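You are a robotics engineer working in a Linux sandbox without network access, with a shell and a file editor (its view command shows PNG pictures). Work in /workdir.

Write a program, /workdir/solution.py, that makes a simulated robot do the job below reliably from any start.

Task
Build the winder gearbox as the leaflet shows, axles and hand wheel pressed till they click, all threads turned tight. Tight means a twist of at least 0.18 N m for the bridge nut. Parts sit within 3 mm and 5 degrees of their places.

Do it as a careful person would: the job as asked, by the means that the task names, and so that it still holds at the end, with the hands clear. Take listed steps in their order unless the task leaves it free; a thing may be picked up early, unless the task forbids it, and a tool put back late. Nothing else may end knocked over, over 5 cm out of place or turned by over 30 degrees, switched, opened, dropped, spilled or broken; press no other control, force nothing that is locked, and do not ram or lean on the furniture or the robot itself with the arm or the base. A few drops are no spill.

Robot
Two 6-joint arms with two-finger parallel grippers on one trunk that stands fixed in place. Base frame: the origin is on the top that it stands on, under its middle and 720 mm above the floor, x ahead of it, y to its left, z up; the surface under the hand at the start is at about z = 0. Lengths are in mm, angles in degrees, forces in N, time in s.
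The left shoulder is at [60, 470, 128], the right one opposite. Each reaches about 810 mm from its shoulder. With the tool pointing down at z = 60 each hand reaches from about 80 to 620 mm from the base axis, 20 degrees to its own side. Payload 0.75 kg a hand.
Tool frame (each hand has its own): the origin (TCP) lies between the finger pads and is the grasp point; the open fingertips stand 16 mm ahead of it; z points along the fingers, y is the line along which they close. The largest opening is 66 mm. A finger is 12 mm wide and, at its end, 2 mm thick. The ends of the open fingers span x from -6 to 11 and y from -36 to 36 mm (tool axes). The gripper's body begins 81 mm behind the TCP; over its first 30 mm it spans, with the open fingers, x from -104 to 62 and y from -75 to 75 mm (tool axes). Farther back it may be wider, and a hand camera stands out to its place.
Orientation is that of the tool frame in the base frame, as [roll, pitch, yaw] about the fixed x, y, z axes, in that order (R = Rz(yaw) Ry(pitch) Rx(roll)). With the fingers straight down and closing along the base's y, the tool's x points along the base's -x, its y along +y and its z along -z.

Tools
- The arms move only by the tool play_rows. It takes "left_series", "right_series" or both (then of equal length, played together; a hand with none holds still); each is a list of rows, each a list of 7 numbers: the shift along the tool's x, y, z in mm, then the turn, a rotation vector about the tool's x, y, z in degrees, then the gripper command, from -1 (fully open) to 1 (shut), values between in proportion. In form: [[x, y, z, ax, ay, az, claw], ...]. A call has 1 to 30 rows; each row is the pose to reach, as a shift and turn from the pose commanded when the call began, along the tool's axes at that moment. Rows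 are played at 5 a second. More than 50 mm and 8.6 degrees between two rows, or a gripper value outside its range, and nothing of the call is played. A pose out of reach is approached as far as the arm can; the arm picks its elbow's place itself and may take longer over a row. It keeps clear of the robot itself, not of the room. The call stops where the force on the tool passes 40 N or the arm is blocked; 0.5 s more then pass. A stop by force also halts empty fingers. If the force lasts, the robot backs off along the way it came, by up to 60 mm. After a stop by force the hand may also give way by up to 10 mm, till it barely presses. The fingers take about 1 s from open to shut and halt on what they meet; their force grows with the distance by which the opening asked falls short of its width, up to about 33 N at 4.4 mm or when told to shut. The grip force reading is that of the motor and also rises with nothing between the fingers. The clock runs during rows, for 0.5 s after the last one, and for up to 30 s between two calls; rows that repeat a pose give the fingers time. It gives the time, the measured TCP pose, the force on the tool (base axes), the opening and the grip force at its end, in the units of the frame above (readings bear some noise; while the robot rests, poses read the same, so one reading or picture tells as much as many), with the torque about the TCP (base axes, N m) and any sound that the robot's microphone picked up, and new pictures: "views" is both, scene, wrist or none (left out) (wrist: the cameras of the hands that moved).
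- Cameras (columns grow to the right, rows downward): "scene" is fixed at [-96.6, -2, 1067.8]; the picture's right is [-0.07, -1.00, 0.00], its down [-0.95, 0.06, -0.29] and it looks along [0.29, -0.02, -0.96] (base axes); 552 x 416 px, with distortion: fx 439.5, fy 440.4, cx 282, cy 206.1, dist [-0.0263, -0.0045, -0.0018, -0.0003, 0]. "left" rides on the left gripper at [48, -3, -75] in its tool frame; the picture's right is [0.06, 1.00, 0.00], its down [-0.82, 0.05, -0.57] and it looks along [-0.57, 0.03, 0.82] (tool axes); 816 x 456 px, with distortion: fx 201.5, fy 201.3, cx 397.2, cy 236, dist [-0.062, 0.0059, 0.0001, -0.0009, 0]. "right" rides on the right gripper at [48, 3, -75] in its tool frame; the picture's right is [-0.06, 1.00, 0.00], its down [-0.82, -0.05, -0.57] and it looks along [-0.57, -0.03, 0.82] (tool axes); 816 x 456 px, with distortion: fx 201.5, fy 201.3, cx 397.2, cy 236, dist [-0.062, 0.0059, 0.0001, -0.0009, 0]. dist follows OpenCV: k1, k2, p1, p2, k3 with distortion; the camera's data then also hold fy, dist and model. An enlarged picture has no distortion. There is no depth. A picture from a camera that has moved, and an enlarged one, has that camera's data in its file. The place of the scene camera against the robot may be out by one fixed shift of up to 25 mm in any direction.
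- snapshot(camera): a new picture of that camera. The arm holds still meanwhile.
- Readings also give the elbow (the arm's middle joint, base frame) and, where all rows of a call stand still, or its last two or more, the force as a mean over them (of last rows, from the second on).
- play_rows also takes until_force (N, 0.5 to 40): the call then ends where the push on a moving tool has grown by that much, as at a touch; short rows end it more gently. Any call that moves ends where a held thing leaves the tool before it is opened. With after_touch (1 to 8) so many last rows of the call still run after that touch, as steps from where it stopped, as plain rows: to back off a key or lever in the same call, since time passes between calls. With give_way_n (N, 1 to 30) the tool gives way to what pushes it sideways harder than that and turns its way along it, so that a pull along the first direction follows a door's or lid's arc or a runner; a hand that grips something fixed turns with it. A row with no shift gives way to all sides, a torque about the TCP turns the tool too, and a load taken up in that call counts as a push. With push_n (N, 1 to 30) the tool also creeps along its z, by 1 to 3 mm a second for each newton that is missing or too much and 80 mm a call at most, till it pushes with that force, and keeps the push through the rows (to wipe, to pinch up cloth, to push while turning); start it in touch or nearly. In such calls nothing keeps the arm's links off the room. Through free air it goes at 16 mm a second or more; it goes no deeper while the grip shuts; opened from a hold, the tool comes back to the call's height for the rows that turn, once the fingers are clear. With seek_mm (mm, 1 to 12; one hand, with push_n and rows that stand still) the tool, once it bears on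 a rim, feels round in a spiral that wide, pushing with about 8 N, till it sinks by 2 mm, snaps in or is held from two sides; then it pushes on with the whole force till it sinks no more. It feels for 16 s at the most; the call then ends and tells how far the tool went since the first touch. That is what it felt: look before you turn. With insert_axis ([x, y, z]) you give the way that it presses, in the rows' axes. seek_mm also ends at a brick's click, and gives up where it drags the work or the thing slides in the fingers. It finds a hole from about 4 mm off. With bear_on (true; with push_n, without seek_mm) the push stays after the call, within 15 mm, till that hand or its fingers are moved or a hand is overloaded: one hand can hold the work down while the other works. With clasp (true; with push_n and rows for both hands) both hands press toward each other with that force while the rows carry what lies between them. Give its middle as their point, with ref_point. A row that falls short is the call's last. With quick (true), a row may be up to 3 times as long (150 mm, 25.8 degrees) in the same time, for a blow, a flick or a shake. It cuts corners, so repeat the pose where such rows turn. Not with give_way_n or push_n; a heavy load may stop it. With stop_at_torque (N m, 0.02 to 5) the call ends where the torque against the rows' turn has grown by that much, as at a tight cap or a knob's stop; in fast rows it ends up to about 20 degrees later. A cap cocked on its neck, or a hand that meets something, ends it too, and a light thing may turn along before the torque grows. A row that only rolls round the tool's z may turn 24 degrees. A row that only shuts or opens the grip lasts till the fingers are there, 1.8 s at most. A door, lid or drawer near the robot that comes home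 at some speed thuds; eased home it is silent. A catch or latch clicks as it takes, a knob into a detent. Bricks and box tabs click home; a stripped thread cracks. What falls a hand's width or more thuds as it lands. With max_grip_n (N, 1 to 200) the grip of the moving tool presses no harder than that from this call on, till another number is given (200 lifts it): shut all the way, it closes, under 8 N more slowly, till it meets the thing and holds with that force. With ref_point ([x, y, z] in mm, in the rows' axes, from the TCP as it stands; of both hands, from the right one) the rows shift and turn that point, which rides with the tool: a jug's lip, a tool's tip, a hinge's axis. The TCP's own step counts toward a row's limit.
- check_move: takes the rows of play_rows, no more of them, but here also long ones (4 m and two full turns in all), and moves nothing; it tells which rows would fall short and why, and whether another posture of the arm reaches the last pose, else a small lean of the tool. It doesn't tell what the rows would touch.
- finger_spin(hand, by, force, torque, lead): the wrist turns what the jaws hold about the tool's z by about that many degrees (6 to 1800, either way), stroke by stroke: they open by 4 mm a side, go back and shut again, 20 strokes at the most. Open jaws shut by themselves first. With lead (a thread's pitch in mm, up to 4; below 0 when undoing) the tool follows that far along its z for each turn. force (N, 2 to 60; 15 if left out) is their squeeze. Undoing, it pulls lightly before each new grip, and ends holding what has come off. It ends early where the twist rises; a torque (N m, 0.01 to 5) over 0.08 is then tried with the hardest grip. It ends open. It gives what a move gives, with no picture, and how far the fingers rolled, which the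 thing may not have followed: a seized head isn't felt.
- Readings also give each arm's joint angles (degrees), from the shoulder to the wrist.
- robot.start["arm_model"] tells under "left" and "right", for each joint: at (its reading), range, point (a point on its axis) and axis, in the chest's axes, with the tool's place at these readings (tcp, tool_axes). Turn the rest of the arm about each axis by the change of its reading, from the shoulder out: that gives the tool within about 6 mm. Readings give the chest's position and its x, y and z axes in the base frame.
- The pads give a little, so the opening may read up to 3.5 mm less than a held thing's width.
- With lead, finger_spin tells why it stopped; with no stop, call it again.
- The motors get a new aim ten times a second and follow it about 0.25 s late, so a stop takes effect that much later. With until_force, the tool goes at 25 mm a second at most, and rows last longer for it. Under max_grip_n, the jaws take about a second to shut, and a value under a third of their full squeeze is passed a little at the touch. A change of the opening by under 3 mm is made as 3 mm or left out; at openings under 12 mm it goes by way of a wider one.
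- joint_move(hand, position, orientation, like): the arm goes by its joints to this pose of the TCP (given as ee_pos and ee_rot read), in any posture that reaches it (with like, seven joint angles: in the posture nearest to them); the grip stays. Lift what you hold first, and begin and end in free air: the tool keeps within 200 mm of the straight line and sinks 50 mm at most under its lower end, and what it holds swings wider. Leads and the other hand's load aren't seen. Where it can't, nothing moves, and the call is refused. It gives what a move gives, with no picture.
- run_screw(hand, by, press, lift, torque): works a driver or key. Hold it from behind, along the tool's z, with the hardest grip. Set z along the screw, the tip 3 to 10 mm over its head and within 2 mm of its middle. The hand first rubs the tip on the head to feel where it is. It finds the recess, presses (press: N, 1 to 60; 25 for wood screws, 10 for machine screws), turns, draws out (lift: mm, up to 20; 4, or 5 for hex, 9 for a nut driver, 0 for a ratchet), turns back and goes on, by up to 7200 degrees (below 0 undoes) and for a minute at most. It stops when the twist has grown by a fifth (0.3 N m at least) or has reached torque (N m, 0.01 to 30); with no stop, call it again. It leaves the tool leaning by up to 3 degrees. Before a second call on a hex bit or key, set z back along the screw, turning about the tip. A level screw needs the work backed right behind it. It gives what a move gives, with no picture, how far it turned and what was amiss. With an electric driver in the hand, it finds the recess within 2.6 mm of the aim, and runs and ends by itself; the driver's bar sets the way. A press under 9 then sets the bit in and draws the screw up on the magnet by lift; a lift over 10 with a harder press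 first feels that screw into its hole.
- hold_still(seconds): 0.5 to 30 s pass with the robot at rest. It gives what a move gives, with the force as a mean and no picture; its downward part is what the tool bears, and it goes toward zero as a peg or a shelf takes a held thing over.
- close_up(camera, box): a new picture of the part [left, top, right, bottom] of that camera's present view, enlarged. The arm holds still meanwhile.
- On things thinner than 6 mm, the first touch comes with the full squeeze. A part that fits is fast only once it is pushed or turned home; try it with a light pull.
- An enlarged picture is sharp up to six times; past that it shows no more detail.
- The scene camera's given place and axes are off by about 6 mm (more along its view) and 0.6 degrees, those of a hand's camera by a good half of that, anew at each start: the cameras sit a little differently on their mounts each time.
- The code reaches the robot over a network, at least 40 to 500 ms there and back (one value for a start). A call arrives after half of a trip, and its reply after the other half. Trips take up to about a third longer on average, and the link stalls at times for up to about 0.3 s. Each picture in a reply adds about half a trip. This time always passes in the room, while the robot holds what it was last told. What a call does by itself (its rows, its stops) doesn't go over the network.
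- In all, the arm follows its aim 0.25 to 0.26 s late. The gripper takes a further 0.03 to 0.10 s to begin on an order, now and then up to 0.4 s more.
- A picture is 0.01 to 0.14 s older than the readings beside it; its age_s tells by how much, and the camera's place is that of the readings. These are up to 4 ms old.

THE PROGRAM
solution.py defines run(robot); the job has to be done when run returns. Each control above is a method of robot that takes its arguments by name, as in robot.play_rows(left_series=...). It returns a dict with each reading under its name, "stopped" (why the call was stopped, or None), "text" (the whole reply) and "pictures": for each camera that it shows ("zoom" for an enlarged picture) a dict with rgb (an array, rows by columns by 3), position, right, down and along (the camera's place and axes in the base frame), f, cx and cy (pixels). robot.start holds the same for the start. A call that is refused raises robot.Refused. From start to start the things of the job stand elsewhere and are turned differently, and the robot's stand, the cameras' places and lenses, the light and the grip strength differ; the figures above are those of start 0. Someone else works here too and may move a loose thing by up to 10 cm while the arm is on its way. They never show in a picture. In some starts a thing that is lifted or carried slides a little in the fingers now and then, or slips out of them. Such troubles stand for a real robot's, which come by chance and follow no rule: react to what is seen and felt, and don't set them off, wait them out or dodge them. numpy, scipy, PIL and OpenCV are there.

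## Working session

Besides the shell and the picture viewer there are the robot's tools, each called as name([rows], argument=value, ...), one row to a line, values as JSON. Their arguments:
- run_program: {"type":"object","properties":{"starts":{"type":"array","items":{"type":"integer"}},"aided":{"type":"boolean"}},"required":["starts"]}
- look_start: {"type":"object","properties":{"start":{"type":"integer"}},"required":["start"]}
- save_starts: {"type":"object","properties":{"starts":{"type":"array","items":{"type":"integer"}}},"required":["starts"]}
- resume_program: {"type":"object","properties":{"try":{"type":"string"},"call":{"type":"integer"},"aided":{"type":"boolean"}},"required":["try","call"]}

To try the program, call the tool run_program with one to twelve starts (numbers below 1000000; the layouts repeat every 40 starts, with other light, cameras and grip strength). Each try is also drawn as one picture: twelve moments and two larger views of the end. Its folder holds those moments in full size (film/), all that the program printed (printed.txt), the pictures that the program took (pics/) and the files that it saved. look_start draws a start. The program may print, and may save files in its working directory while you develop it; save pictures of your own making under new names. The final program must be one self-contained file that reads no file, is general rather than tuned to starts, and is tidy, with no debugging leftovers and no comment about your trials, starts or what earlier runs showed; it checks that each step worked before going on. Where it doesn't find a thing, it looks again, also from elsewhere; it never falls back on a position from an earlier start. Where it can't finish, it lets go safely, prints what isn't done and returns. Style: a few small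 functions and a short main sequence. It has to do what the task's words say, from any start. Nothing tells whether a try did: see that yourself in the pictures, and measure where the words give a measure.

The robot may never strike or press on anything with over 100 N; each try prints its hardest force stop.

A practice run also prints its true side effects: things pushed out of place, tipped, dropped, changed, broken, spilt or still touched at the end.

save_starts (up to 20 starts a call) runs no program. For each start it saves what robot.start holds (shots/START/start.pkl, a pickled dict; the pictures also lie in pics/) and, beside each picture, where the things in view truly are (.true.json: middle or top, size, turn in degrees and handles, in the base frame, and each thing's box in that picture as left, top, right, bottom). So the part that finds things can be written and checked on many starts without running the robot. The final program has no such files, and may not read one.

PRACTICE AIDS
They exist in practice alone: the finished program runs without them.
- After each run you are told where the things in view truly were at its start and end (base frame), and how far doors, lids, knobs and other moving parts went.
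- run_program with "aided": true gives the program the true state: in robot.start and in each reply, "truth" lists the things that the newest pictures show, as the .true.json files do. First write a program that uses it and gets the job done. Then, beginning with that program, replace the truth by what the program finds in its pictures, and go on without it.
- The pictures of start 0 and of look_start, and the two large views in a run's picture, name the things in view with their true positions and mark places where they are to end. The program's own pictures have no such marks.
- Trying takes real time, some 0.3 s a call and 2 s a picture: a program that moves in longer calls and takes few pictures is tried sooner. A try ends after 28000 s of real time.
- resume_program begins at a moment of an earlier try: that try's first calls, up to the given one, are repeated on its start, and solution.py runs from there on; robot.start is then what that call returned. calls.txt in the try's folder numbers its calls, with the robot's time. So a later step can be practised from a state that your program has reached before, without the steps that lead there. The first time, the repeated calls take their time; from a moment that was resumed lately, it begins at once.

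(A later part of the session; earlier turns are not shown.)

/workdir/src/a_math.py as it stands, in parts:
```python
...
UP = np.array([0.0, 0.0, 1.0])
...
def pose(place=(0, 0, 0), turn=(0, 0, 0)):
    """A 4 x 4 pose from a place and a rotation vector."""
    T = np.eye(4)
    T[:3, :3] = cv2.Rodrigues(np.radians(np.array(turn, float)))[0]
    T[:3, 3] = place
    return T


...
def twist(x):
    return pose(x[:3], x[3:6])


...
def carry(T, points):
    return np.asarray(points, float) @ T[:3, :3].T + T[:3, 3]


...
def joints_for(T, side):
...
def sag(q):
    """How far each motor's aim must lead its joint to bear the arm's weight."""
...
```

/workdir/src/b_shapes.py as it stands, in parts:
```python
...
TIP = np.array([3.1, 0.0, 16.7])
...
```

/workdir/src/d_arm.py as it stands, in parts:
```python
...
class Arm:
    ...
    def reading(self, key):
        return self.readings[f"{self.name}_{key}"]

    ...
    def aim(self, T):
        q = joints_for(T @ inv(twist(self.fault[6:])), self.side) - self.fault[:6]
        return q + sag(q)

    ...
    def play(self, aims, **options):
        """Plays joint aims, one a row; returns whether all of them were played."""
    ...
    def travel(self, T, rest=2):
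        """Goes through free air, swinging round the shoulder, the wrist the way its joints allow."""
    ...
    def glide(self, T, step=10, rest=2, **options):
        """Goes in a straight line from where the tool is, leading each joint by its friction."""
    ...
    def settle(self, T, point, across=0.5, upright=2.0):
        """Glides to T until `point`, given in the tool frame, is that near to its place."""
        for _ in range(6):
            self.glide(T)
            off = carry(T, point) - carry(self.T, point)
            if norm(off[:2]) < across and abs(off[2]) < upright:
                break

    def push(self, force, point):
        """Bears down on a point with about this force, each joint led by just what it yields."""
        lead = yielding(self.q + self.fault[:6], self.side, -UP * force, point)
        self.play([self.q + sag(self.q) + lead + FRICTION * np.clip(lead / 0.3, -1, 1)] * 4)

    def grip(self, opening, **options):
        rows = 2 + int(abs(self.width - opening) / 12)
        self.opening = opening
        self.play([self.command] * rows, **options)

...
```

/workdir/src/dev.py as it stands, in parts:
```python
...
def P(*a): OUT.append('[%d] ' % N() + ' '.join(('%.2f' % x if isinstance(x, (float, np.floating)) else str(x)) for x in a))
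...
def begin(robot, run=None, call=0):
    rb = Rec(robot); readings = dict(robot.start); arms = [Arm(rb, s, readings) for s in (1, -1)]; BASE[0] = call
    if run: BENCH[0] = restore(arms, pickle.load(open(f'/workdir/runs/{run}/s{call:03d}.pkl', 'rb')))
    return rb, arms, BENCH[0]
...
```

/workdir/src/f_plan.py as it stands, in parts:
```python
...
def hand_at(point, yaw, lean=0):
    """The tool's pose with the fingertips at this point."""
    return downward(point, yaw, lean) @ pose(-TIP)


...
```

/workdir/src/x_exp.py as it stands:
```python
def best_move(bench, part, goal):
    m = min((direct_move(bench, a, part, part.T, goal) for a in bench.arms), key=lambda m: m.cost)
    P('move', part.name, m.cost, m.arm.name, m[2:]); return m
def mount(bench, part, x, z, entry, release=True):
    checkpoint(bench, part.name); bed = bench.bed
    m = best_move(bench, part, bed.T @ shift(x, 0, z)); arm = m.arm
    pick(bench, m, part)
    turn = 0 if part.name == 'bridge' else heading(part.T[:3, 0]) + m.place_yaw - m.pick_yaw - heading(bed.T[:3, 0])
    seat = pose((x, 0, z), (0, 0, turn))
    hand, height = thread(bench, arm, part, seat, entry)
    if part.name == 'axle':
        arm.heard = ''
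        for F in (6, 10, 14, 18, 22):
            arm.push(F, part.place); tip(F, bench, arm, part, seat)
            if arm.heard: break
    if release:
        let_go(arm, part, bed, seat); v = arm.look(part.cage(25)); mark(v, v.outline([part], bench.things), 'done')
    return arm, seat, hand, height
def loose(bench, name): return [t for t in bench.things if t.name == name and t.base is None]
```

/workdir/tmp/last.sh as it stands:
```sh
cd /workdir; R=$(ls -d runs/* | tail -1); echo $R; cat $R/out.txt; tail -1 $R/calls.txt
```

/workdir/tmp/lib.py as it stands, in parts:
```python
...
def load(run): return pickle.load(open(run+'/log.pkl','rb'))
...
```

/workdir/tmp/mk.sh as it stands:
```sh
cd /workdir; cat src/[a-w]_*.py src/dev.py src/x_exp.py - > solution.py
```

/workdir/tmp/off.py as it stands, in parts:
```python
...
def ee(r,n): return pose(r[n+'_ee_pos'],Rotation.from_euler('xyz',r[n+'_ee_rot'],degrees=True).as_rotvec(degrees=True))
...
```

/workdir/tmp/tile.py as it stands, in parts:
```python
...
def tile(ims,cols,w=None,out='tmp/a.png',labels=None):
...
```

resume_program(try="014_start0", call=31, aided=true)

```text
start 0: the program ran to its end; ended at 616 s after 299 calls; force stops 0; side effects: gb gear0 is still touched; picture: runs/017_start0/film.png
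truly, at the start (base frame, mm): gearbox bed middle [213.0, 36.0, 39.0], turned -102.0 degrees; short spacer middle [295.0, 310.0, 4.0], turned 98.0 degrees; medium spacer middle [298.0, 371.0, 9.0], turned 66.0 degrees; long spacer middle [132.0, 202.0, 13.0], turned 2.0 degrees; input gear middle [182.0, -403.0, 34.0], turned -75.0 degrees; double gear middle [333.0, -167.0, 9.0], turned -42.0 degrees; double gear middle [87.0, -269.0, 9.0], turned -8.0 degrees; double gear middle [109.0, -156.0, 9.0], turned 8.0 degrees; output gear middle [277.0, -267.0, 10.0], turned 142.0 degrees; pillar middle [207.0, 362.0, 24.0], turned 174.0 degrees; pillar middle [308.0, 188.0, 24.0], turned 51.0 degrees; gearbox bridge middle [350.0, 40.0, 15.0], turned -90.0 degrees; gear axle middle [355.0, 391.0, 38.0], turned -90.0 degrees; gear axle middle [355.0, 353.0, 38.0], turned -90.0 degrees; gear axle middle [355.0, 315.0, 38.0], turned -90.0 degrees; gear axle middle [355.0, 277.0, 38.0], turned -90.0 degrees
truly, at the end (base frame, mm): gearbox bed middle [213.0, 37.0, 39.0], turned -102.0 degrees; short spacer middle [212.0, 36.0, 20.0], turned 23.0 degrees; medium spacer middle [205.0, 1.0, 25.0], turned -14.0 degrees; long spacer middle [197.0, -35.0, 29.0], turned -11.0 degrees; input gear middle [226.0, 105.0, 122.0], turned 89.0 degrees; double gear middle [333.0, -167.0, 9.0], turned -42.0 degrees; double gear middle [87.0, -269.0, 9.0], turned -8.0 degrees; double gear middle [109.0, -156.0, 9.0], turned 8.0 degrees; output gear middle [277.0, -267.0, 10.0], turned 142.0 degrees; pillar middle [207.0, 362.0, 24.0], turned 174.0 degrees; pillar middle [308.0, 188.0, 24.0], turned 51.0 degrees; gearbox bridge middle [350.0, 40.0, 15.0], turned -90.0 degrees; gear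 axle middle [228.0, 108.0, 38.0], turned -165.0 degrees; gear axle middle [220.0, 72.0, 38.0], turned -119.0 degrees; gear axle middle [213.0, 37.0, 38.0], turned -120.0 degrees; gear axle middle [205.0, 1.0, 38.0], turned -117.0 degrees
```

```bash
cd /workdir; sh tmp/last.sh
```

```text
runs/017_start0
[31] ===== axle t 87.20
[31] move axle 0.15 left (0, 120, 90)
[34]   fit locate 139 0.68 [-0.6   0.01 -0.25 -0.04 -0.    0.04] at [346.8  244.81   5.75]
[36]   fit locate 141 0.73 [-0.66 -0.19 -0.3  -0.03 -0.    0.06] at [346.34 244.82   5.45]
[38] gripped 4.40 [ 0.3  -0.52 26.59]
[43]   fit see_held 116 0.57 [-0.99 -0.16 -0.11 -0.36  0.86 -0.02] at [192.99 -27.62  27.05]
[43] held 0.48 0.57 0.57 [-2.74  2.87 -0.12 -0.36  0.86 -0.02]
[44]   fit see_bed 293 0.71 [ 1.44  0.58  0.91  0.02 -0.07 -0.19] at [208.31  38.14   0.91]
[48] hover [ 0.08  0.35  9.89  0.01 -0.01 -0.04] F [2.0, -10.5, -1.6] w 4.40
[49] enter [ 0.45 -0.94  8.28 -0.34 -0.21 -0.06] F [1.2, -3.1, 10.4] w 4.40
[56] hover [ 0.89 -1.59 10.55 -0.07 -0.08  0.17] F [2.0, -7.8, 1.5] w 4.40
[57] enter [ 1.1  -1.63  8.51 -0.2  -0.25 -0.15] F [-2.3, 5.6, 7.8] w 4.40
[64] hover [-1.36  2.81  8.89  0.22  0.23 -0.05] F [3.1, -14.1, -0.7] w 4.40
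[65] enter [ 0.1   0.57  4.05 -0.12 -0.19 -0.07] F [0.8, -0.8, 3.1] w 4.40
[66] down [ 0.17  0.36 -0.71 -0.35 -0.2  -0.  ] F [2.2, -10.6, 7.2] w 4.40
[67] heard: snap
[67] 6 [-0.41  0.17 -1.74 -0.43 -0.25 -0.01] F [-0.4, 0.7, 6.9] w 4.40
[71] ===== axle t 152.00
[71] move axle 0.09 left (0, 120, 90)
[73]   fit locate 141 0.70 [-0.17 -0.24 -0.34  0.04 -0.01  0.02] at [345.96 282.77   5.66]
[75]   fit locate 141 0.71 [-0.5   0.2  -0.33 -0.02 -0.05 -0.06] at [345.56 282.67   5.34]
[77] gripped 4.40 [ 0.26  0.15 27.55]
[82]   fit see_held 114 0.87 [ 1.19  0.87 -0.49  0.56 -0.87  0.  ] at [202.34  -0.79  28.01]
[82] held 0.42 0.63 0.87 [ 2.49  1.62 -0.48  0.56 -0.87  0.  ]
[83]   fit see_bed 211 0.87 [-0.89 -0.5  -0.58 -0.    0.04  0.2 ] at [208.    39.11   0.33]
[89] hover [-0.82 -0.12 12.1  -0.07  0.15 -0.02] F [-1.5, 7.0, -1.6] w 4.40
[90] enter [ 0.32  0.32  2.25 -0.07 -0.09  0.04] F [-1.2, 1.0, 3.2] w 4.40
[91] down [ 0.37  0.2  -1.15 -0.07 -0.09  0.02] F [0.2, -0.5, 3.4] w 4.40
[92] heard: snap
[92] 6 [ 0.43 -0.11 -2.35 -0.07 -0.09  0.02] F [1.3, -5.5, 10.6] w 4.40
[96] ===== axle t 195.50
[96] move axle 0.12 left (0, 120, 90)
[98]   fit locate 141 0.66 [ 0.17 -0.66 -0.26 -0.02 -0.05  0.05] at [345.54 320.43   5.74]
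[100]   fit locate 141 0.70 [ 0.16 -0.12 -0.26 -0.04 -0.06 -0.  ] at [345.62 320.47   5.49]
[103] gripped 4.40 [ 0.53  0.31 27.24]
[108]   fit see_held 117 0.57 [ 0.36 -0.45 -0.48 -0.47 -0.4  -0.04] at [207.35  43.65  28.95]
[108] held 0.44 0.49 0.57 [-2.68 -2.19  1.51 -0.47 -0.4  -0.04]
[109]   fit see_bed 366 0.89 [-0.02 -0.11 -0.09  0.02  0.02 -0.08] at [207.9   39.16   0.24]
[115] hover [ 0.61 -0.36 11.97 -0.05 -0.2   0.13] F [-3.8, 8.2, -0.5] w 4.40
[116] enter [-0.02  0.31  3.41  0.05 -0.03 -0.09] F [-0.5, 0.3, 4.8] w 4.40
[117] down [ 0.42  0.3   0.99  0.19 -0.07 -0.1 ] F [-0.2, 1.4, 6.8] w 4.40
[118] heard: snap
[118] 6 [ 0.39 -0.09  0.26  0.15 -0.21 -0.01] F [0.2, -0.7, 6.9] w 4.40
[122] ===== axle t 239.70
[122] move axle 0.16 left (0, 120, 90)
[124]   fit locate 141 0.66 [-0.12 -0.15 -0.29 -0.02 -0.05 -0.02] at [345.25 358.72   5.71]
[126]   fit locate 141 0.67 [ 0.33 -0.46 -0.32 -0.06 -0.06  0.03] at [344.99 358.59   5.39]
[128] gripped 4.40 [-0.35 -0.2  27.87]
[133]   fit see_held 113 0.83 [ 1.28  0.73 -1.06  0.26 -0.61 -0.03] at [215.07  74.91  26.8 ]
[133] held 0.56 0.61 0.83 [ 0.42  0.23 -0.06  0.26 -0.61 -0.03]
[134]   fit see_bed 401 0.75 [-0.22 -0.5   0.   -0.03 -0.01 -0.03] at [207.45  39.47   0.24]
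[137] hover [-0.02  0.41 11.27  0.18 -0.07  0.09] F [1.2, -3.3, 2.5] w 4.40
[138] enter [-0.14  0.05  3.53 -0.02  0.04 -0.04] F [-1.0, -0.1, 3.3] w 4.40
[139] down [-0.39  0.1   0.16 -0.08  0.12 -0.05] F [-0.1, -0.5, 6.2] w 4.40
[140] 6 [-0.44 -0.62  0.06 -0.16  0.07  0.04] F [-1.2, 2.3, 8.3] w 4.40
[141] heard: snap
[141] 10 [-0.75 -0.72 -0.96 -0.12 -0.02  0.03] F [1.1, 0.1, 10.3] w 4.40
[145] ===== axle t 279.40
[145] move axle 0.05 left (0, 165, 90)
[147]   fit locate 141 0.65 [-0.11  0.14 -0.27  0.02  0.01 -0.01] at [343.94 396.71   5.73]
[149]   fit locate 139 0.62 [ 0.32  0.38 -0.26  0.02 -0.01  0.03] at [343.72 396.59   5.47]
[151] gripped 4.60 [ 0.01  0.02 27.14]
[156]   fit see_held 114 0.55 [ 0.47 -0.5  -0.52 -0.78 -0.08 -0.03] at [221.64 114.77  24.27]
[156] held 0.42 0.51 0.55 [-0.19 -2.91 -2.51 -0.78 -0.08 -0.03]
[157]   fit see_bed 405 0.73 [-0.16 -0.03  0.02  0.01  0.03  0.07] at [207.46  39.63   0.25]
[158] hover [ 0.02  0.35 12.31  0.05  0.1   0.33] F [0.7, -0.3, 3.0] w 4.60
[159] enter [ 0.36 -0.05  2.62  0.02 -0.06 -0.22] F [-0.6, 0.5, 4.8] w 4.60
[160] down [ 0.07  0.21  0.3   0.14  0.02 -0.02] F [-0.6, -1.0, 8.5] w 4.60
[161] 6 [ 0.51 -0.02  0.2   0.12 -0.08  0.07] F [-0.4, 1.4, 7.5] w 4.60
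[162] heard: snap
[162] 10 [ 0.3  -0.46 -0.77  0.02 -0.05  0.07] F [0.4, 0.2, 11.8] w 4.60
[166] ===== short spacer t 315.90
[166] move short spacer 0.10 left (0, 150, 75)
[168]   fit locate 169 0.61 [ 0.45  0.09  0.37  0.01 -0.01  0.01] at [285.25 315.24   0.37]
[170]   fit locate 168 0.87 [ 0.12  0.07  0.3  -0.02  0.01  0.  ] at [283.77 315.55   0.68]
[172] gripped 11.80 [0.24 0.31 3.52]
[177]   fit see_held 142 0.74 [ 0.13  0.09  0.46 -0.5   0.27  0.  ] at [207.58  40.48  83.21]
[177] held 0.40 0.54 0.74 [ 0.13  0.09 -0.54 -0.5   0.27  0.  ]
[178]   fit see_bed 988 0.54 [ 0.21 -0.02 -0.03 -0.02  0.05  0.17] at [207.39  39.43   0.23]
[179] hover [ 0.17 -0.43 61.15 -0.22 -0.03 -0.09] F [1.1, -0.2, 3.5] w 11.60
[180] enter [ 0.46  0.23 51.51 -0.   -0.05 -0.13] F [0.5, 1.4, 3.3] w 11.60
[181] down [ 0.15  0.38  1.8   0.22 -0.02 -0.03] F [-0.6, 2.7, 9.0] w 11.60
[185] ===== medium spacer t 350.30
[185] move medium spacer 0.12 left (0, 165, 75)
[187]   fit locate 180 0.61 [-0.06 -0.14  0.45  0.04  0.02 -0.01] at [287.7  376.49   0.45]
[189]   fit locate 180 0.85 [ 0.31  0.01  0.32 -0.04 -0.01  0.02] at [286.42 376.18   0.77]
[191] gripped 12.00 [-0.09  0.57 10.49]
[196]   fit see_held 152 0.84 [-0.01  0.4   1.25 -0.39 -0.25 -0.  ] at [199.52   2.61  81.79]
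[196] held 0.55 0.68 0.84 [ 0.23 -1.08 -0.75 -0.39 -0.25 -0.  ]
[197]   fit see_bed 786 0.50 [ 0.46  0.5   0.09  0.01  0.02 -0.  ] at [207.8   38.89   0.31]
[200] hover [ 0.16 -0.16 59.08 -0.05 -0.04 -0.36] F [2.7, -7.4, 1.7] w 11.60
[201] enter [ 0.9  -0.89 55.7  -0.29 -0.41  0.03] F [0.1, -0.7, 9.6] w 11.60
[208] hover [-0.13 -1.51 61.2   0.01  0.24  0.05] F [-2.5, 7.0, 0.9] w 11.60
[209] enter [ 1.6  -2.32 55.69 -0.31 -0.31  0.04] F [0.9, -4.8, 11.3] w 11.60
[216] hover [ 0.54  1.56 59.08 -0.05 -0.05  0.04] F [3.4, -8.3, -1.2] w 11.60
[217] enter [ 0.38  1.16 54.03 -0.23 -0.18  0.01] F [0.1, 0.2, 6.8] w 11.60
[218] heard: pop
[221] hover [ 1.49 -0.47 60.5   0.02  0.16  0.05] F [0.5, -1.7, 0.3] w 11.60
[222] heard: snap
[222] enter [ 2.57 -1.71 55.57 -0.41 -0.31  0.03] F [0.8, -5.2, 11.5] w 11.60
[229] hover [-1.62  1.14 59.64  0.14  0.07 -0.06] F [1.6, -3.3, -1.6] w 11.60
[230] heard: pop
[230] enter [-0.71  0.85 50.41  0.07 -0.15  0.11] F [-1.6, 3.0, 2.4] w 11.60
[231] down [-0.68  0.86  1.77  0.13 -0.09  0.1 ] F [2.8, -4.9, 9.6] w 11.60
[235] ===== long spacer t 433.70
[235] move long spacer 0.06 left (0, 105, 90)
[237]   fit locate 192 0.57 [-0.2  -0.1   0.2   0.02  0.   -0.  ] at [126.2  205.09   0.2 ]
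[239]   fit locate 192 0.60 [-0.11 -0.11  0.05 -0.04 -0.01 -0.  ] at [125.5  205.98   0.25]
[241] gripped 12.20 [-0.    0.01 18.  ]
[246]   fit see_held 176 0.60 [ 0.41  0.48  1.5   0.72 -0.35  0.01] at [194.28 -35.66  80.37]
[246] held 0.62 0.65 0.60 [ 0.85 -1.46 -3.5   0.72 -0.35  0.01]
[247]   fit see_bed 644 0.47 [-0.06  0.04  0.07  0.   -0.03  0.02] at [207.85  38.94   0.38]
[249] hover [ 0.3   0.23 58.96  0.09 -0.03  0.23] F [1.2, -1.0, -0.2] w 12.20
[250] heard: pop
[250] enter [-0.21  1.08 48.54  0.36  0.16 -0.11] F [-3.0, 9.5, 0.1] w 12.20
[251] down [ 0.24 -0.57  1.43 -0.13 -0.01 -0.13] F [0.0, -2.0, 7.4] w 12.00
[255] ===== input gear t 470.20
[255] move input gear 6.07 right (16, 90, 255)
[259]   fit locate 373 0.79 [ 0.31  0.35 -0.16  0.17 -0.12  0.3 ] at [ 178.02 -400.81   -0.16]
[261]   fit locate 376 0.89 [-0.1   0.56 -0.09  0.21 -0.12  0.03] at [ 177.94 -401.16   -0.25]
[268] gripped 12.80 [-0.35  0.07 51.59]
[273]   fit see_held 326 0.85 [-0.24 -0.07  0.44 -0.1  -0.08 -0.06] at [222.75 112.15  93.02]
[273] held 0.69 0.69 0.85 [-0.24 -0.07  0.44 -0.1  -0.08 -0.06]
[274]   fit see_bed 463 0.56 [-1.16  0.06 -0.15  0.07 -0.04 -0.45] at [208.14  40.06   0.24]
[280] hover [ 1.54 -2.22 70.2  -0.21 -0.21 -0.04] F [6.6, 23.6, 5.2] w 12.60
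[281] enter [ 1.61 -1.49 60.63 -0.1  -0.24 -0.14] F [7.2, 25.2, 3.6] w 12.60
[288] hover [ 0.94 -1.31 78.29 -0.29 -0.8  -0.11] F [3.1, 14.1, 4.2] w 12.60
[289] enter [ 0.62 -1.52 61.12 -0.22 -0.32  0.1 ] F [3.4, 17.0, 1.7] w 12.60
[296] hover [ 3.65 -1.45 75.23 -0.15 -0.65  0.07] F [3.6, 18.4, 4.4] w 12.60
[297] enter [ 3.19 -2.25 60.42 -0.22 -0.32  0.04] F [5.3, 19.6, 1.6] w 12.60
[304] hover [ 0.17 -2.99 70.11 -0.2  -0.23  0.04] F [6.5, 24.3, 4.0] w 12.60
[305] enter [ 0.81 -3.58 59.93 -0.19 -0.23  0.02] F [6.1, 23.2, 2.6] w 12.60
[312] hover [ 3.05  0.05 76.   -0.29 -0.81  0.09] F [3.2, 12.1, 4.3] w 12.60
[313] enter [ 3.14 -0.09 60.72 -0.16 -0.43  0.05] F [5.2, 24.0, 3.4] w 12.60
[320] hover [ 3.18 -4.81 80.44 -0.69 -1.11 -0.07] F [3.2, 9.5, 3.8] w 12.60
[321] enter [ 2.96 -3.29 64.33 -0.19 -0.54 -0.01] F [5.4, 18.4, 4.5] w 12.60
[328] hover [ 1.58 -0.23 73.59 -0.29 -0.49  0.05] F [6.2, 20.6, 5.0] w 12.60
[329] enter [ 1.81 -0.5  60.1  -0.25 -0.4  -0.01] F [6.5, 23.2, 2.8] w 12.60
[330] Traceback (most recent call last):
  File "solution.py", line 847, in run
    try: f(robot)
         ~^^^^^^^
  File "solution.py", line 886, in run
    mount(bench, loose(bench, 'input gear')[0], -2 * PITCH, 14, 70)
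    ~~~~~^^^^^^^^^^^^^^^^^^^^^^^^^^^^^^^^^^^^^^^^^^^^^^^^^^^^^^^^^^
  File "solution.py", line 862, in mount
    hand, height = thread(bench, arm, part, seat, entry)
                   ~~~~~~^^^^^^^^^^^^^^^^^^^^^^^^^^^^^^^
  File "solution.py", line 755, in thread
    raise Trouble(f"the {part.name} does not go on")
<run_path>.Trouble: the input gear does not go on

[330] ===== end t 615.90
330 615.9 s play_rows
```

```bash
cd /workdir; cat > tmp/cmd.py <<'EOF'
exec(open('/workdir/tmp/off.py').read())
def show(run,a,b,base):
    L=pickle.load(open(f'/workdir/runs/{run}/log.pkl','rb'))
    for n in range(a,b+1):
        c,k,r=L[n-base]
        if c=='close_up': continue
        nm='left' if 'left_series' in k or k.get('hand')=='left' else 'right'
        extra=[l for l in r['text'].split('\n') if not l.startswith(('left_', 'right_', 'chest', 'time', 'left joints', 'right joints', 'stops so', 'stopped','truth'))]
        rows=k.get(nm+'_series',[[]])
        print(n,c,len(rows),np.round(rows[-1],1),'q',joints_for(ee(r,nm),1 if nm=='left' else -1),'p',r[nm+'_ee_pos'],'F',r[nm+'_ft_force'],'M',r[nm+'_moment'],str(extra)[:300])
if __name__=='__main__': show(sys.argv[1],*map(int,sys.argv[2:5]))
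EOF
python3 tmp/cmd.py 017_start0 256 283 31; python3 tmp/cmd.py 017_start0 247 252 31;  python3 tmp/cmd.py 017_start0 214 231 31
```

```text
256 play_rows 23 [ 501.4   72.1 -152.4   -7.6    0.3  -89.4    0.3] q [ -1.24 -32.46 118.29  -1.26  90.06  -0.54] p [263.0, 461.2, 236.0] F [5.0, -0.8, 3.3] M [-0.07, -0.04, -0.11] []
257 play_rows 30 [ 70.6  86.3 105.1   8.6 -11.4  88.2  -1. ] q [ 47.25 -31.62 141.84 -14.37  79.71 141.54] p [192.9, -398.1, 120.3] F [1.7, -0.5, 3.5] M [-0.01, 0.14, 0.02] []
258 play_rows 3 [ 0.  0.  0. -0. -0.  0. -1.] q [ 47.38 -31.63 141.9  -14.37  79.66 141.58] p [192.6, -397.9, 120.0] F [2.5, -0.2, 3.7] M [-0.05, 0.16, 0.09] []
260 play_rows 6 [ 5.5 -5.7 28.3  0.4 -0.7 -0.7  0.2] q [ 47.47 -30.48 144.71 -14.52  75.85 142.09] p [190.9, -399.1, 102.9] F [1.5, -0.3, 4.9] M [-0.03, 0.11, 0.05] ["right hand out of reach, approached as far as the arm can: row 2 (row 2: the arm would meet the robot's body; short by 11.0 mm and 0.0 degrees)"]
262 play_rows 7 [ 9.9 -3.2 31.9  0.2  0.2 -0.5  0.2] q [ 47.46 -26.33 149.2  -14.95  67.55 144.21] p [189.7, -399.1, 69.5] F [0.3, 1.3, 3.8] M [0.0, 0.05, -0.13] []
263 play_rows 4 [ 0.  -0.  -0.  -0.   0.  -0.   0.2] q [ 47.85 -26.08 149.23 -15.21  67.75 144.34] p [189.2, -399.5, 69.1] F [0.4, -1.2, 3.8] M [-0.02, 0.14, 0.04] []
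264 play_rows 4 [-1.   0.   0.5  0.4  0.1  0.8  0.2] q [ 47.41 -26.05 149.33 -14.87  67.6  144.11] p [188.7, -400.0, 68.3] F [-0.8, 1.3, 2.9] M [-0.09, -0.01, 0.08] []
265 play_rows 3 [ 1.  -0.  -0.5 -0.4 -0.1 -0.8  0.2] q [ 47.58 -26.07 149.38 -15.07  67.58 144.35] p [188.9, -400.1, 68.3] F [1.3, 0.2, 1.6] M [-0.03, 0.09, -0.03] []
266 play_rows 3 [-0.5  0.1  0.2  0.1  0.   0.3  0.2] q [ 47.59 -25.98 149.36 -15.07  67.63 144.28] p [188.8, -400.2, 68.2] F [2.0, -0.1, 1.9] M [0.0, 0.13, -0.06] []
267 play_rows 3 [-0.1  0.   0.   0.  -0.   0.   0.2] q [ 47.59 -26.   149.39 -15.07  67.61 144.29] p [188.7, -400.3, 68.1] F [2.4, 0.7, 1.0] M [-0.07, 0.14, -0.07] []
268 play_rows 4 [-0. -0.  0.  0.  0.  0.  1.] q [ 47.77 -25.97 149.41 -15.23  67.62 144.71] p [188.8, -400.3, 68.1] F [2.2, -0.5, 3.0] M [0.08, 0.07, 0.07] []
269 play_rows 3 [ -6.6   6.4 -36.4  -1.3   1.3   0.7   1. ] q [ 47.61 -30.5  145.26 -14.53  75.01 142.67] p [190.5, -398.8, 100.1] F [0.7, -0.9, -5.0] M [-0.01, -0.07, 0.13] []
270 play_rows 3 [-21.4   6.3 -73.2  -0.6   0.8   1.    1. ] q [ 47.64 -36.24 133.41 -14.05  90.95 139.28] p [191.0, -398.3, 176.2] F [-1.5, 1.0, -5.0] M [0.04, -0.13, -0.07] []
271 play_rows 28 [ 491.7   31.  -137.2  -46.5    3.3 -156.7    1. ] q [75.1  44.   32.58 -3.54 85.5   1.61] p [227.4, 111.2, 182.1] F [-5.4, -21.0, -7.1] M [0.04, -0.04, -0.11] []
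272 play_rows 6 [ 3.8  5.1  8.5 -0.4 -0.3 -0.8  1. ] q [75.28 44.06 36.61 -3.03 81.98  1.08] p [224.4, 114.7, 160.2] F [4.6, 23.3, 3.4] M [-0.04, -0.03, -0.17] []
275 play_rows 4 [ 1.4 -2.2  8.6  0.7  0.   1.   1. ] q [75.31 43.93 38.51 -3.72 80.34  1.5 ] p [226.5, 114.7, 151.6] F [7.4, 23.9, 4.0] M [-0.11, 0.07, 0.07] []
276 play_rows 4 [ 0.1  1.   0.  -0.5  0.   0.2  1. ] q [75.31 43.76 38.54 -3.47 80.29  1.93] p [225.7, 114.9, 153.2] F [7.0, 22.8, 3.9] M [-0.16, -0.1, 0.11] []
277 play_rows 4 [-0.  -0.9 -0.   0.3 -0.  -0.6  1. ] q [75.34 43.82 37.75 -3.83 80.73  1.8 ] p [226.7, 115.3, 157.1] F [4.7, 18.0, 4.1] M [-0.1, 0.14, -0.12] []
278 play_rows 4 [ 0.   0.2  0.  -0.3  0.   0.4  1. ] q [75.29 43.81 38.62 -3.41 80.15  1.72] p [225.7, 115.2, 152.3] F [6.0, 23.4, 4.7] M [-0.17, -0.05, 0.05] []
279 play_rows 4 [-0.  -0.2 -0.1  0.4 -0.  -0.   1. ] q [75.32 43.61 38.57 -3.9  80.12  1.74] p [227.1, 115.0, 154.9] F [6.1, 20.3, 3.4] M [-0.1, 0.09, 0.05] []
280 play_rows 4 [ 0.   0.7  0.  -0.4  0.   0.1  1. ] q [75.3  43.66 38.95 -3.62 79.88  1.78] p [226.3, 115.0, 152.2] F [6.6, 23.6, 5.2] M [-0.16, -0.07, 0.09] []
281 play_rows 9 [ 2.9  0.7  9.   0.  -0.  -0.3  1. ] q [75.33 43.18 41.67 -3.55 77.65  1.94] p [225.6, 115.0, 142.6] F [7.2, 25.2, 3.6] M [-0.11, 0.07, 0.11] []
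282 play_rows 1 [-2.7 -1.7 -9.4  0.2  0.1 -0.2  1. ] q [75.32 43.06 40.62 -3.46 79.39  1.61] p [224.8, 112.2, 148.5] F [-0.2, -2.5, -5.4] M [0.08, -0.07, -0.1] []
283 play_rows 3 [ 1.4 -0.5 -0.   0.1 -0.1  0.4  1. ] q [75.36 42.88 40.44 -3.47 79.27  1.95] p [224.6, 113.1, 151.7] F [6.6, 24.1, 3.8] M [-0.14, 0.08, 0.11] []
248 play_rows 4 [ 0.6  0.9  5.9 -0.2 -0.2 -0.5  1. ] q [-75.33  35.7   58.64  -1.35  82.09  14.63] p [191.1, -49.1, 114.7] F [1.5, -4.4, 3.6] M [0.06, 0.09, 0.01] []
249 play_rows 3 [-0.5 -0.6 -4.3  0.1 -0.5 -0.1  1. ] q [-75.33  35.73  59.08  -1.35  81.92  14.34] p [190.8, -48.0, 112.0] F [1.2, -1.0, -0.2] M [-0.16, -0.01, -0.01] []
250 play_rows 5 [ 1.4  0.2 16.2  0.2  0.7  0.4  1. ] q [-75.31  36.09  60.46  -1.4   80.51  14.7 ] p [190.6, -47.3, 101.5] F [-3.0, 9.5, 0.1] M [0.02, -0.09, 0.11] ['heard: pop']
251 play_rows 9 [ 3.4  0.9 51.6 -0.1  0.1 -0.9  1. ] q [-75.32  38.06  66.1   -1.47  72.37  14.7 ] p [190.9, -48.9, 54.5] F [0.0, -2.0, 7.4] M [0.25, -0.03, -0.13] []
252 play_rows 1 [ -3.5   1.1 -11.   -0.2  -1.    0.5   1. ] q [-75.32  38.02  65.96  -1.51  72.78  14.6 ] p [190.6, -48.3, 55.6] F [-2.0, 10.0, -1.6] M [-0.1, -0.02, 0.06] []
214 play_rows 3 [ 1.1  0.2  0.4 -0.2  0.4  0.2  1. ] q [-73.41  28.05  73.77  -1.21  74.68  31.25] p [198.8, -10.2, 103.8] F [4.8, -14.0, -0.7] M [0.06, 0.11, 0.01] []
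215 play_rows 3 [-0.2  0.3 -0.4  0.3 -0.2 -0.2  1. ] q [-73.4   27.97  73.82  -1.33  74.9   31.29] p [198.2, -9.4, 104.2] F [1.7, -5.8, -2.2] M [-0.14, -0.14, -0.06] []
216 play_rows 3 [-0.8  1.1  0.  -0.3 -0.1 -0.   1. ] q [-73.4   27.95  73.82  -1.32  74.57  31.28] p [198.6, -10.5, 104.5] F [3.4, -8.3, -1.2] M [0.05, 0.1, -0.08] []
217 play_rows 6 [ 2.9 -1.2 20.3  0.7  1.1 -0.1  1. ] q [-73.44  28.03  74.66  -1.34  73.42  31.27] p [198.3, -10.7, 99.5] F [0.1, 0.2, 6.8] M [0.25, -0.03, -0.02] []
218 play_rows 1 [ -4.3   2.7 -25.6  -0.9  -1.5   0.1   1. ] q [-73.42  28.11  73.34  -1.26  74.97  31.24] p [198.8, -11.2, 105.5] F [0.8, -0.4, -5.2] M [-0.08, -0.01, -0.03] ['heard: pop']
219 play_rows 3 [-1.6  0.9 11.2  0.7  0.9  0.1  1. ] q [-73.41  28.45  72.59  -1.33  75.06  31.26] p [199.5, -14.0, 106.5] F [-3.1, 13.0, -1.7] M [-0.06, -0.01, -0.03] []
220 play_rows 3 [ 3.3 -1.8 -0.1  0.1  0.3  0.   1. ] q [-73.45  28.49  72.65  -1.19  75.01  31.29] p [199.6, -13.9, 105.9] F [2.5, -6.1, 3.0] M [-0.12, 0.05, -0.02] []
221 play_rows 3 [ 0.1 -0.1 -1.3  0.1 -0.2 -0.2  1. ] q [-73.42  28.49  72.64  -1.44  75.4   31.28] p [198.7, -12.8, 105.9] F [0.5, -1.7, 0.3] M [-0.08, -0.11, -0.02] []
222 play_rows 6 [ 1.1  0.8 15.9 -0.1  0.6  0.1  1. ] q [-73.45  28.52  73.55  -1.35  73.82  31.24] p [199.1, -14.1, 101.1] F [0.8, -5.2, 11.5] M [0.41, 0.12, -0.02] ['heard: snap']
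223 play_rows 1 [ -4.3   2.2 -23.5  -0.7  -1.4   0.1   1. ] q [-73.45  28.41  72.28  -1.31  75.64  31.21] p [199.1, -13.5, 108.4] F [-1.7, 4.6, -3.6] M [-0.05, -0.06, 0.01] []
224 play_rows 3 [ 2.7 -7.4  3.3  0.3  0.3 -0.1  1. ] q [-73.58  28.04  73.8   -1.33  74.63  31.01] p [197.0, -10.8, 103.8] F [4.6, -14.2, -1.2] M [0.08, 0.01, -0.09] []
225 play_rows 3 [ 0.5  1.3 -1.2 -0.   0.   0.3  1. ] q [-73.59  27.96  73.89  -1.33  74.62  31.  ] p [196.8, -10.5, 104.0] F [3.0, -9.8, -2.2] M [-0.08, -0.03, -0.07] []
226 play_rows 3 [-0.9  0.9  0.2 -0.  -0.1  0.   1. ] q [-73.59  27.96  73.86  -1.37  74.78  31.01] p [196.6, -10.1, 104.1] F [0.2, -1.7, -3.5] M [-0.06, 0.01, -0.01] []
227 play_rows 3 [-0.2  0.3  0.4 -0.1 -0.1 -0.   1. ] q [-73.63  27.94  73.81  -1.28  74.8   30.95] p [196.6, -10.3, 104.5] F [0.9, 0.4, -2.7] M [-0.02, 0.01, -0.02] []
228 play_rows 3 [ 0.9 -0.1  1.4  0.2  0.1  0.   1. ] q [-73.6   27.91  73.82  -1.35  74.51  30.99] p [196.9, -11.2, 104.8] F [2.2, -8.0, -0.7] M [0.12, 0.02, -0.06] []
229 play_rows 3 [ 0.9 -0.8  1.1  0.2  0.5 -0.   1. ] q [-73.64  27.88  73.83  -1.29  74.85  31.14] p [196.4, -10.1, 105.0] F [1.6, -3.3, -1.6] M [-0.05, -0.03, 0.11] []
230 play_rows 6 [ 1.9  0.  18.   0.4  0.6 -0.6  1. ] q [-73.64  28.31  74.9   -1.16  73.14  30.93] p [197.1, -10.7, 95.8] F [-1.6, 3.0, 2.4] M [-0.08, -0.12, -0.11] ['heard: pop']
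231 play_rows 9 [ 3.4 -0.9 51.7  0.1 -0.   0.1  1. ] q [-73.62  31.35  79.46  -1.15  65.63  30.89] p [197.5, -10.9, 47.1] F [2.8, -4.9, 9.6] M [0.39, -0.01, -0.02] []
```

```bash
cd /workdir; ls runs/017_start0/ | tr '\n' ' '; cd runs/017_start0; python3 - <<'EOF'
import sys,glob,cv2
sys.path.insert(0,'/workdir/tmp'); from tile import tile
f=sorted(glob.glob('m1[67]*.jpg')+glob.glob('m18*.jpg')+glob.glob('m19[67]*')+glob.glob('m23[5]*')+glob.glob('m24[67]*')+glob.glob('m255*')+glob.glob('m27*'))
tile([cv2.imread(x) for x in f][:16],4,490,out='/workdir/tmp/a.png',labels=f)
EOF
```

```text
calls.txt film film.png log.pkl m034_locate.jpg m036_locate.jpg m043_see_held.jpg m044_see_bed.jpg m071_done.jpg m073_locate.jpg m075_locate.jpg m082_see_held.jpg m083_see_bed.jpg m096_done.jpg m098_locate.jpg m100_locate.jpg m108_see_held.jpg m109_see_bed.jpg m122_done.jpg m124_locate.jpg m126_locate.jpg m133_see_held.jpg m134_see_bed.jpg m145_done.jpg m147_locate.jpg m149_locate.jpg m156_see_held.jpg m157_see_bed.jpg m166_done.jpg m168_locate.jpg m170_locate.jpg m177_see_held.jpg m178_see_bed.jpg m185_done.jpg m187_locate.jpg m189_locate.jpg m196_see_held.jpg m197_see_bed.jpg m235_done.jpg m237_locate.jpg m239_locate.jpg m246_see_held.jpg m247_see_bed.jpg m255_done.jpg m259_locate.jpg m261_locate.jpg m273_see_held.jpg m274_see_bed.jpg out.txt pics printed.txt s031.pkl s071.pkl s096.pkl s122.pkl s145.pkl s166.pkl s185.pkl s235.pkl s255.pkl s330.pkl solution.py views.pkl 
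```

View /workdir/tmp/a.png

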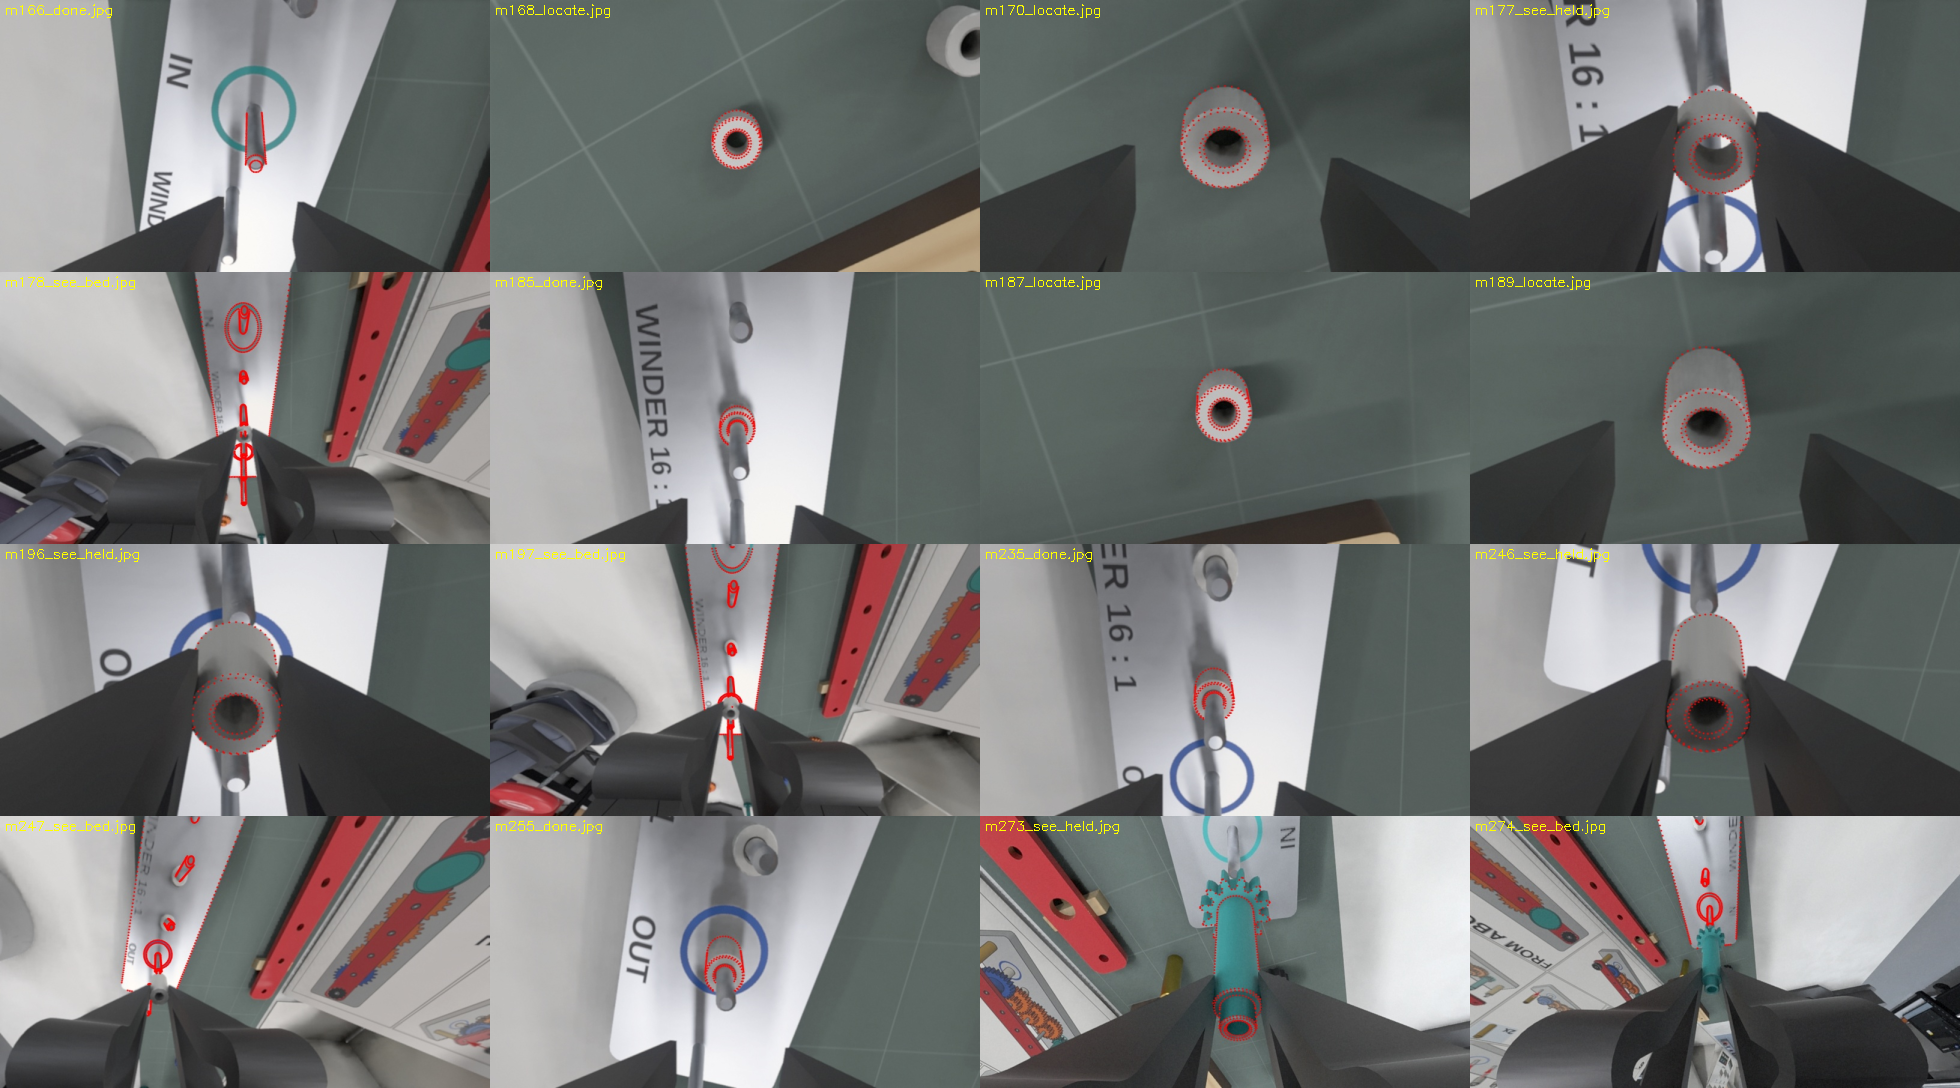

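```bash
cd /workdir; sh tmp/mk.sh <<'EOF'
@guarded
def run(robot):
    rb, arms, bench = begin(robot, '017_start0', 166); A = arms[0]; bed = bench.bed
    ax = [t for t in bench.things if t.name == 'axle' and t.base is bed]
    t = min(ax, key=lambda t: t.at[0, 3]); p = t.place
    def truth(): return [(x['name'], x['centre'], x['yaw'], x['tilt']) for x in rb.last['truth'] if ('axle' in x['name'] or 'bed' in x['name']) and norm(np.array(x['centre'][:2]) - p[:2]) < 20 or 'bed' in x['name']]
    def snap():
        A.glide(A.T); A.heard = ''
        for F in (6, 10, 14, 18):
            A.push(F, carry(A.T, TIP)); P('push', F, A.reading('ft_force'), carry(A.T, TIP) - p)
            if 'snap' in A.heard: break
        A.glide(A.T); A.heard = ''
    A.opening = 20; A.travel(hand_at(p + UP * 80, 90)); A.settle(hand_at(p + UP * 56, 90), TIP); A.grip(0); P('grip', A.heard, carry(A.T, TIP) - p)
    for name, step, n in (('tangential', [0.7, 0, 0, 0, 0, 0], 14), ('radial', [0, 0.7, 0, 0, 0, 0], 14), ('twist', [0, 0, 0, 0, 0, 1.5], 8), ('pull', [0, 0, 1.5, 0, 0, 0], 12)):
        if 'pop' in A.heard: snap()
        A.glide(A.T); T0 = A.T; c = carry(T0, TIP); q0 = A.q; A.heard = ''
        for i in range(1, n + 1):
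            T = pose(c) @ twist(np.array(step) * i) @ pose(-c) @ T0
            A.play([A.aim(T)] * 2); P(name, i, carry(A.T, TIP) - c, 'lead', A.command - sag(A.q) - A.q, 'F', A.reading('ft_force'), A.reading('moment'))
            if A.heard: break
        A.play([A.aim(T0)] * 2); r = rb.snapshot(camera='left'); P([(x['name'], x['centre'], x['yaw'], x['tilt']) for x in r['truth'] if ('axle' in x['name'] or 'bed' in x['name'])])
EOF
```

```text
(no output)
```

resume_program(try="017_start0", call=166, aided=true)

```text
start 0: the program ran to its end; ended at 400 s after 63 calls; force stops 0; side effects: gb axle0 is still touched; picture: runs/018_start0/film.png
truly, at the start (base frame, mm): gearbox bed middle [213.0, 36.0, 39.0], turned -102.0 degrees; short spacer middle [295.0, 310.0, 4.0], turned 98.0 degrees; medium spacer middle [298.0, 371.0, 9.0], turned 66.0 degrees; long spacer middle [132.0, 202.0, 13.0], turned 2.0 degrees; input gear middle [182.0, -403.0, 34.0], turned -75.0 degrees; double gear middle [333.0, -167.0, 9.0], turned -42.0 degrees; double gear middle [87.0, -269.0, 9.0], turned -8.0 degrees; double gear middle [109.0, -156.0, 9.0], turned 8.0 degrees; output gear middle [277.0, -267.0, 10.0], turned 142.0 degrees; pillar middle [207.0, 362.0, 24.0], turned 174.0 degrees; pillar middle [308.0, 188.0, 24.0], turned 51.0 degrees; gearbox bridge middle [350.0, 40.0, 15.0], turned -90.0 degrees; gear axle middle [355.0, 391.0, 38.0], turned -90.0 degrees; gear axle middle [355.0, 353.0, 38.0], turned -90.0 degrees; gear axle middle [355.0, 315.0, 38.0], turned -90.0 degrees; gear axle middle [355.0, 277.0, 38.0], turned -90.0 degrees
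truly, at the end (base frame, mm): gearbox bed middle [212.0, 37.0, 39.0], turned -102.0 degrees; long spacer middle [132.0, 202.0, 13.0], turned 2.0 degrees; input gear middle [182.0, -403.0, 34.0], turned -75.0 degrees; double gear middle [333.0, -167.0, 9.0], turned -42.0 degrees; double gear middle [87.0, -269.0, 9.0], turned -8.0 degrees; double gear middle [109.0, -156.0, 9.0], turned 8.0 degrees; output gear middle [277.0, -267.0, 10.0], turned 142.0 degrees; pillar middle [207.0, 362.0, 24.0], turned 174.0 degrees; pillar middle [308.0, 188.0, 24.0], turned 51.0 degrees; gearbox bridge middle [350.0, 40.0, 15.0], turned -90.0 degrees; gear axle middle [229.0, 105.0, 49.0], turned -165.0 degrees; gear axle middle [220.0, 73.0, 38.0], turned -119.0 degrees; gear axle middle [212.0, 37.0, 38.0], turned -120.0 degrees; gear axle middle [205.0, 2.0, 38.0], turned -119.0 degrees; gear axle middle [197.0, -34.0, 38.0], turned -118.0 degrees; bridge nut middle [232.0, 232.0, 8.0], turned 125.0 degrees
```

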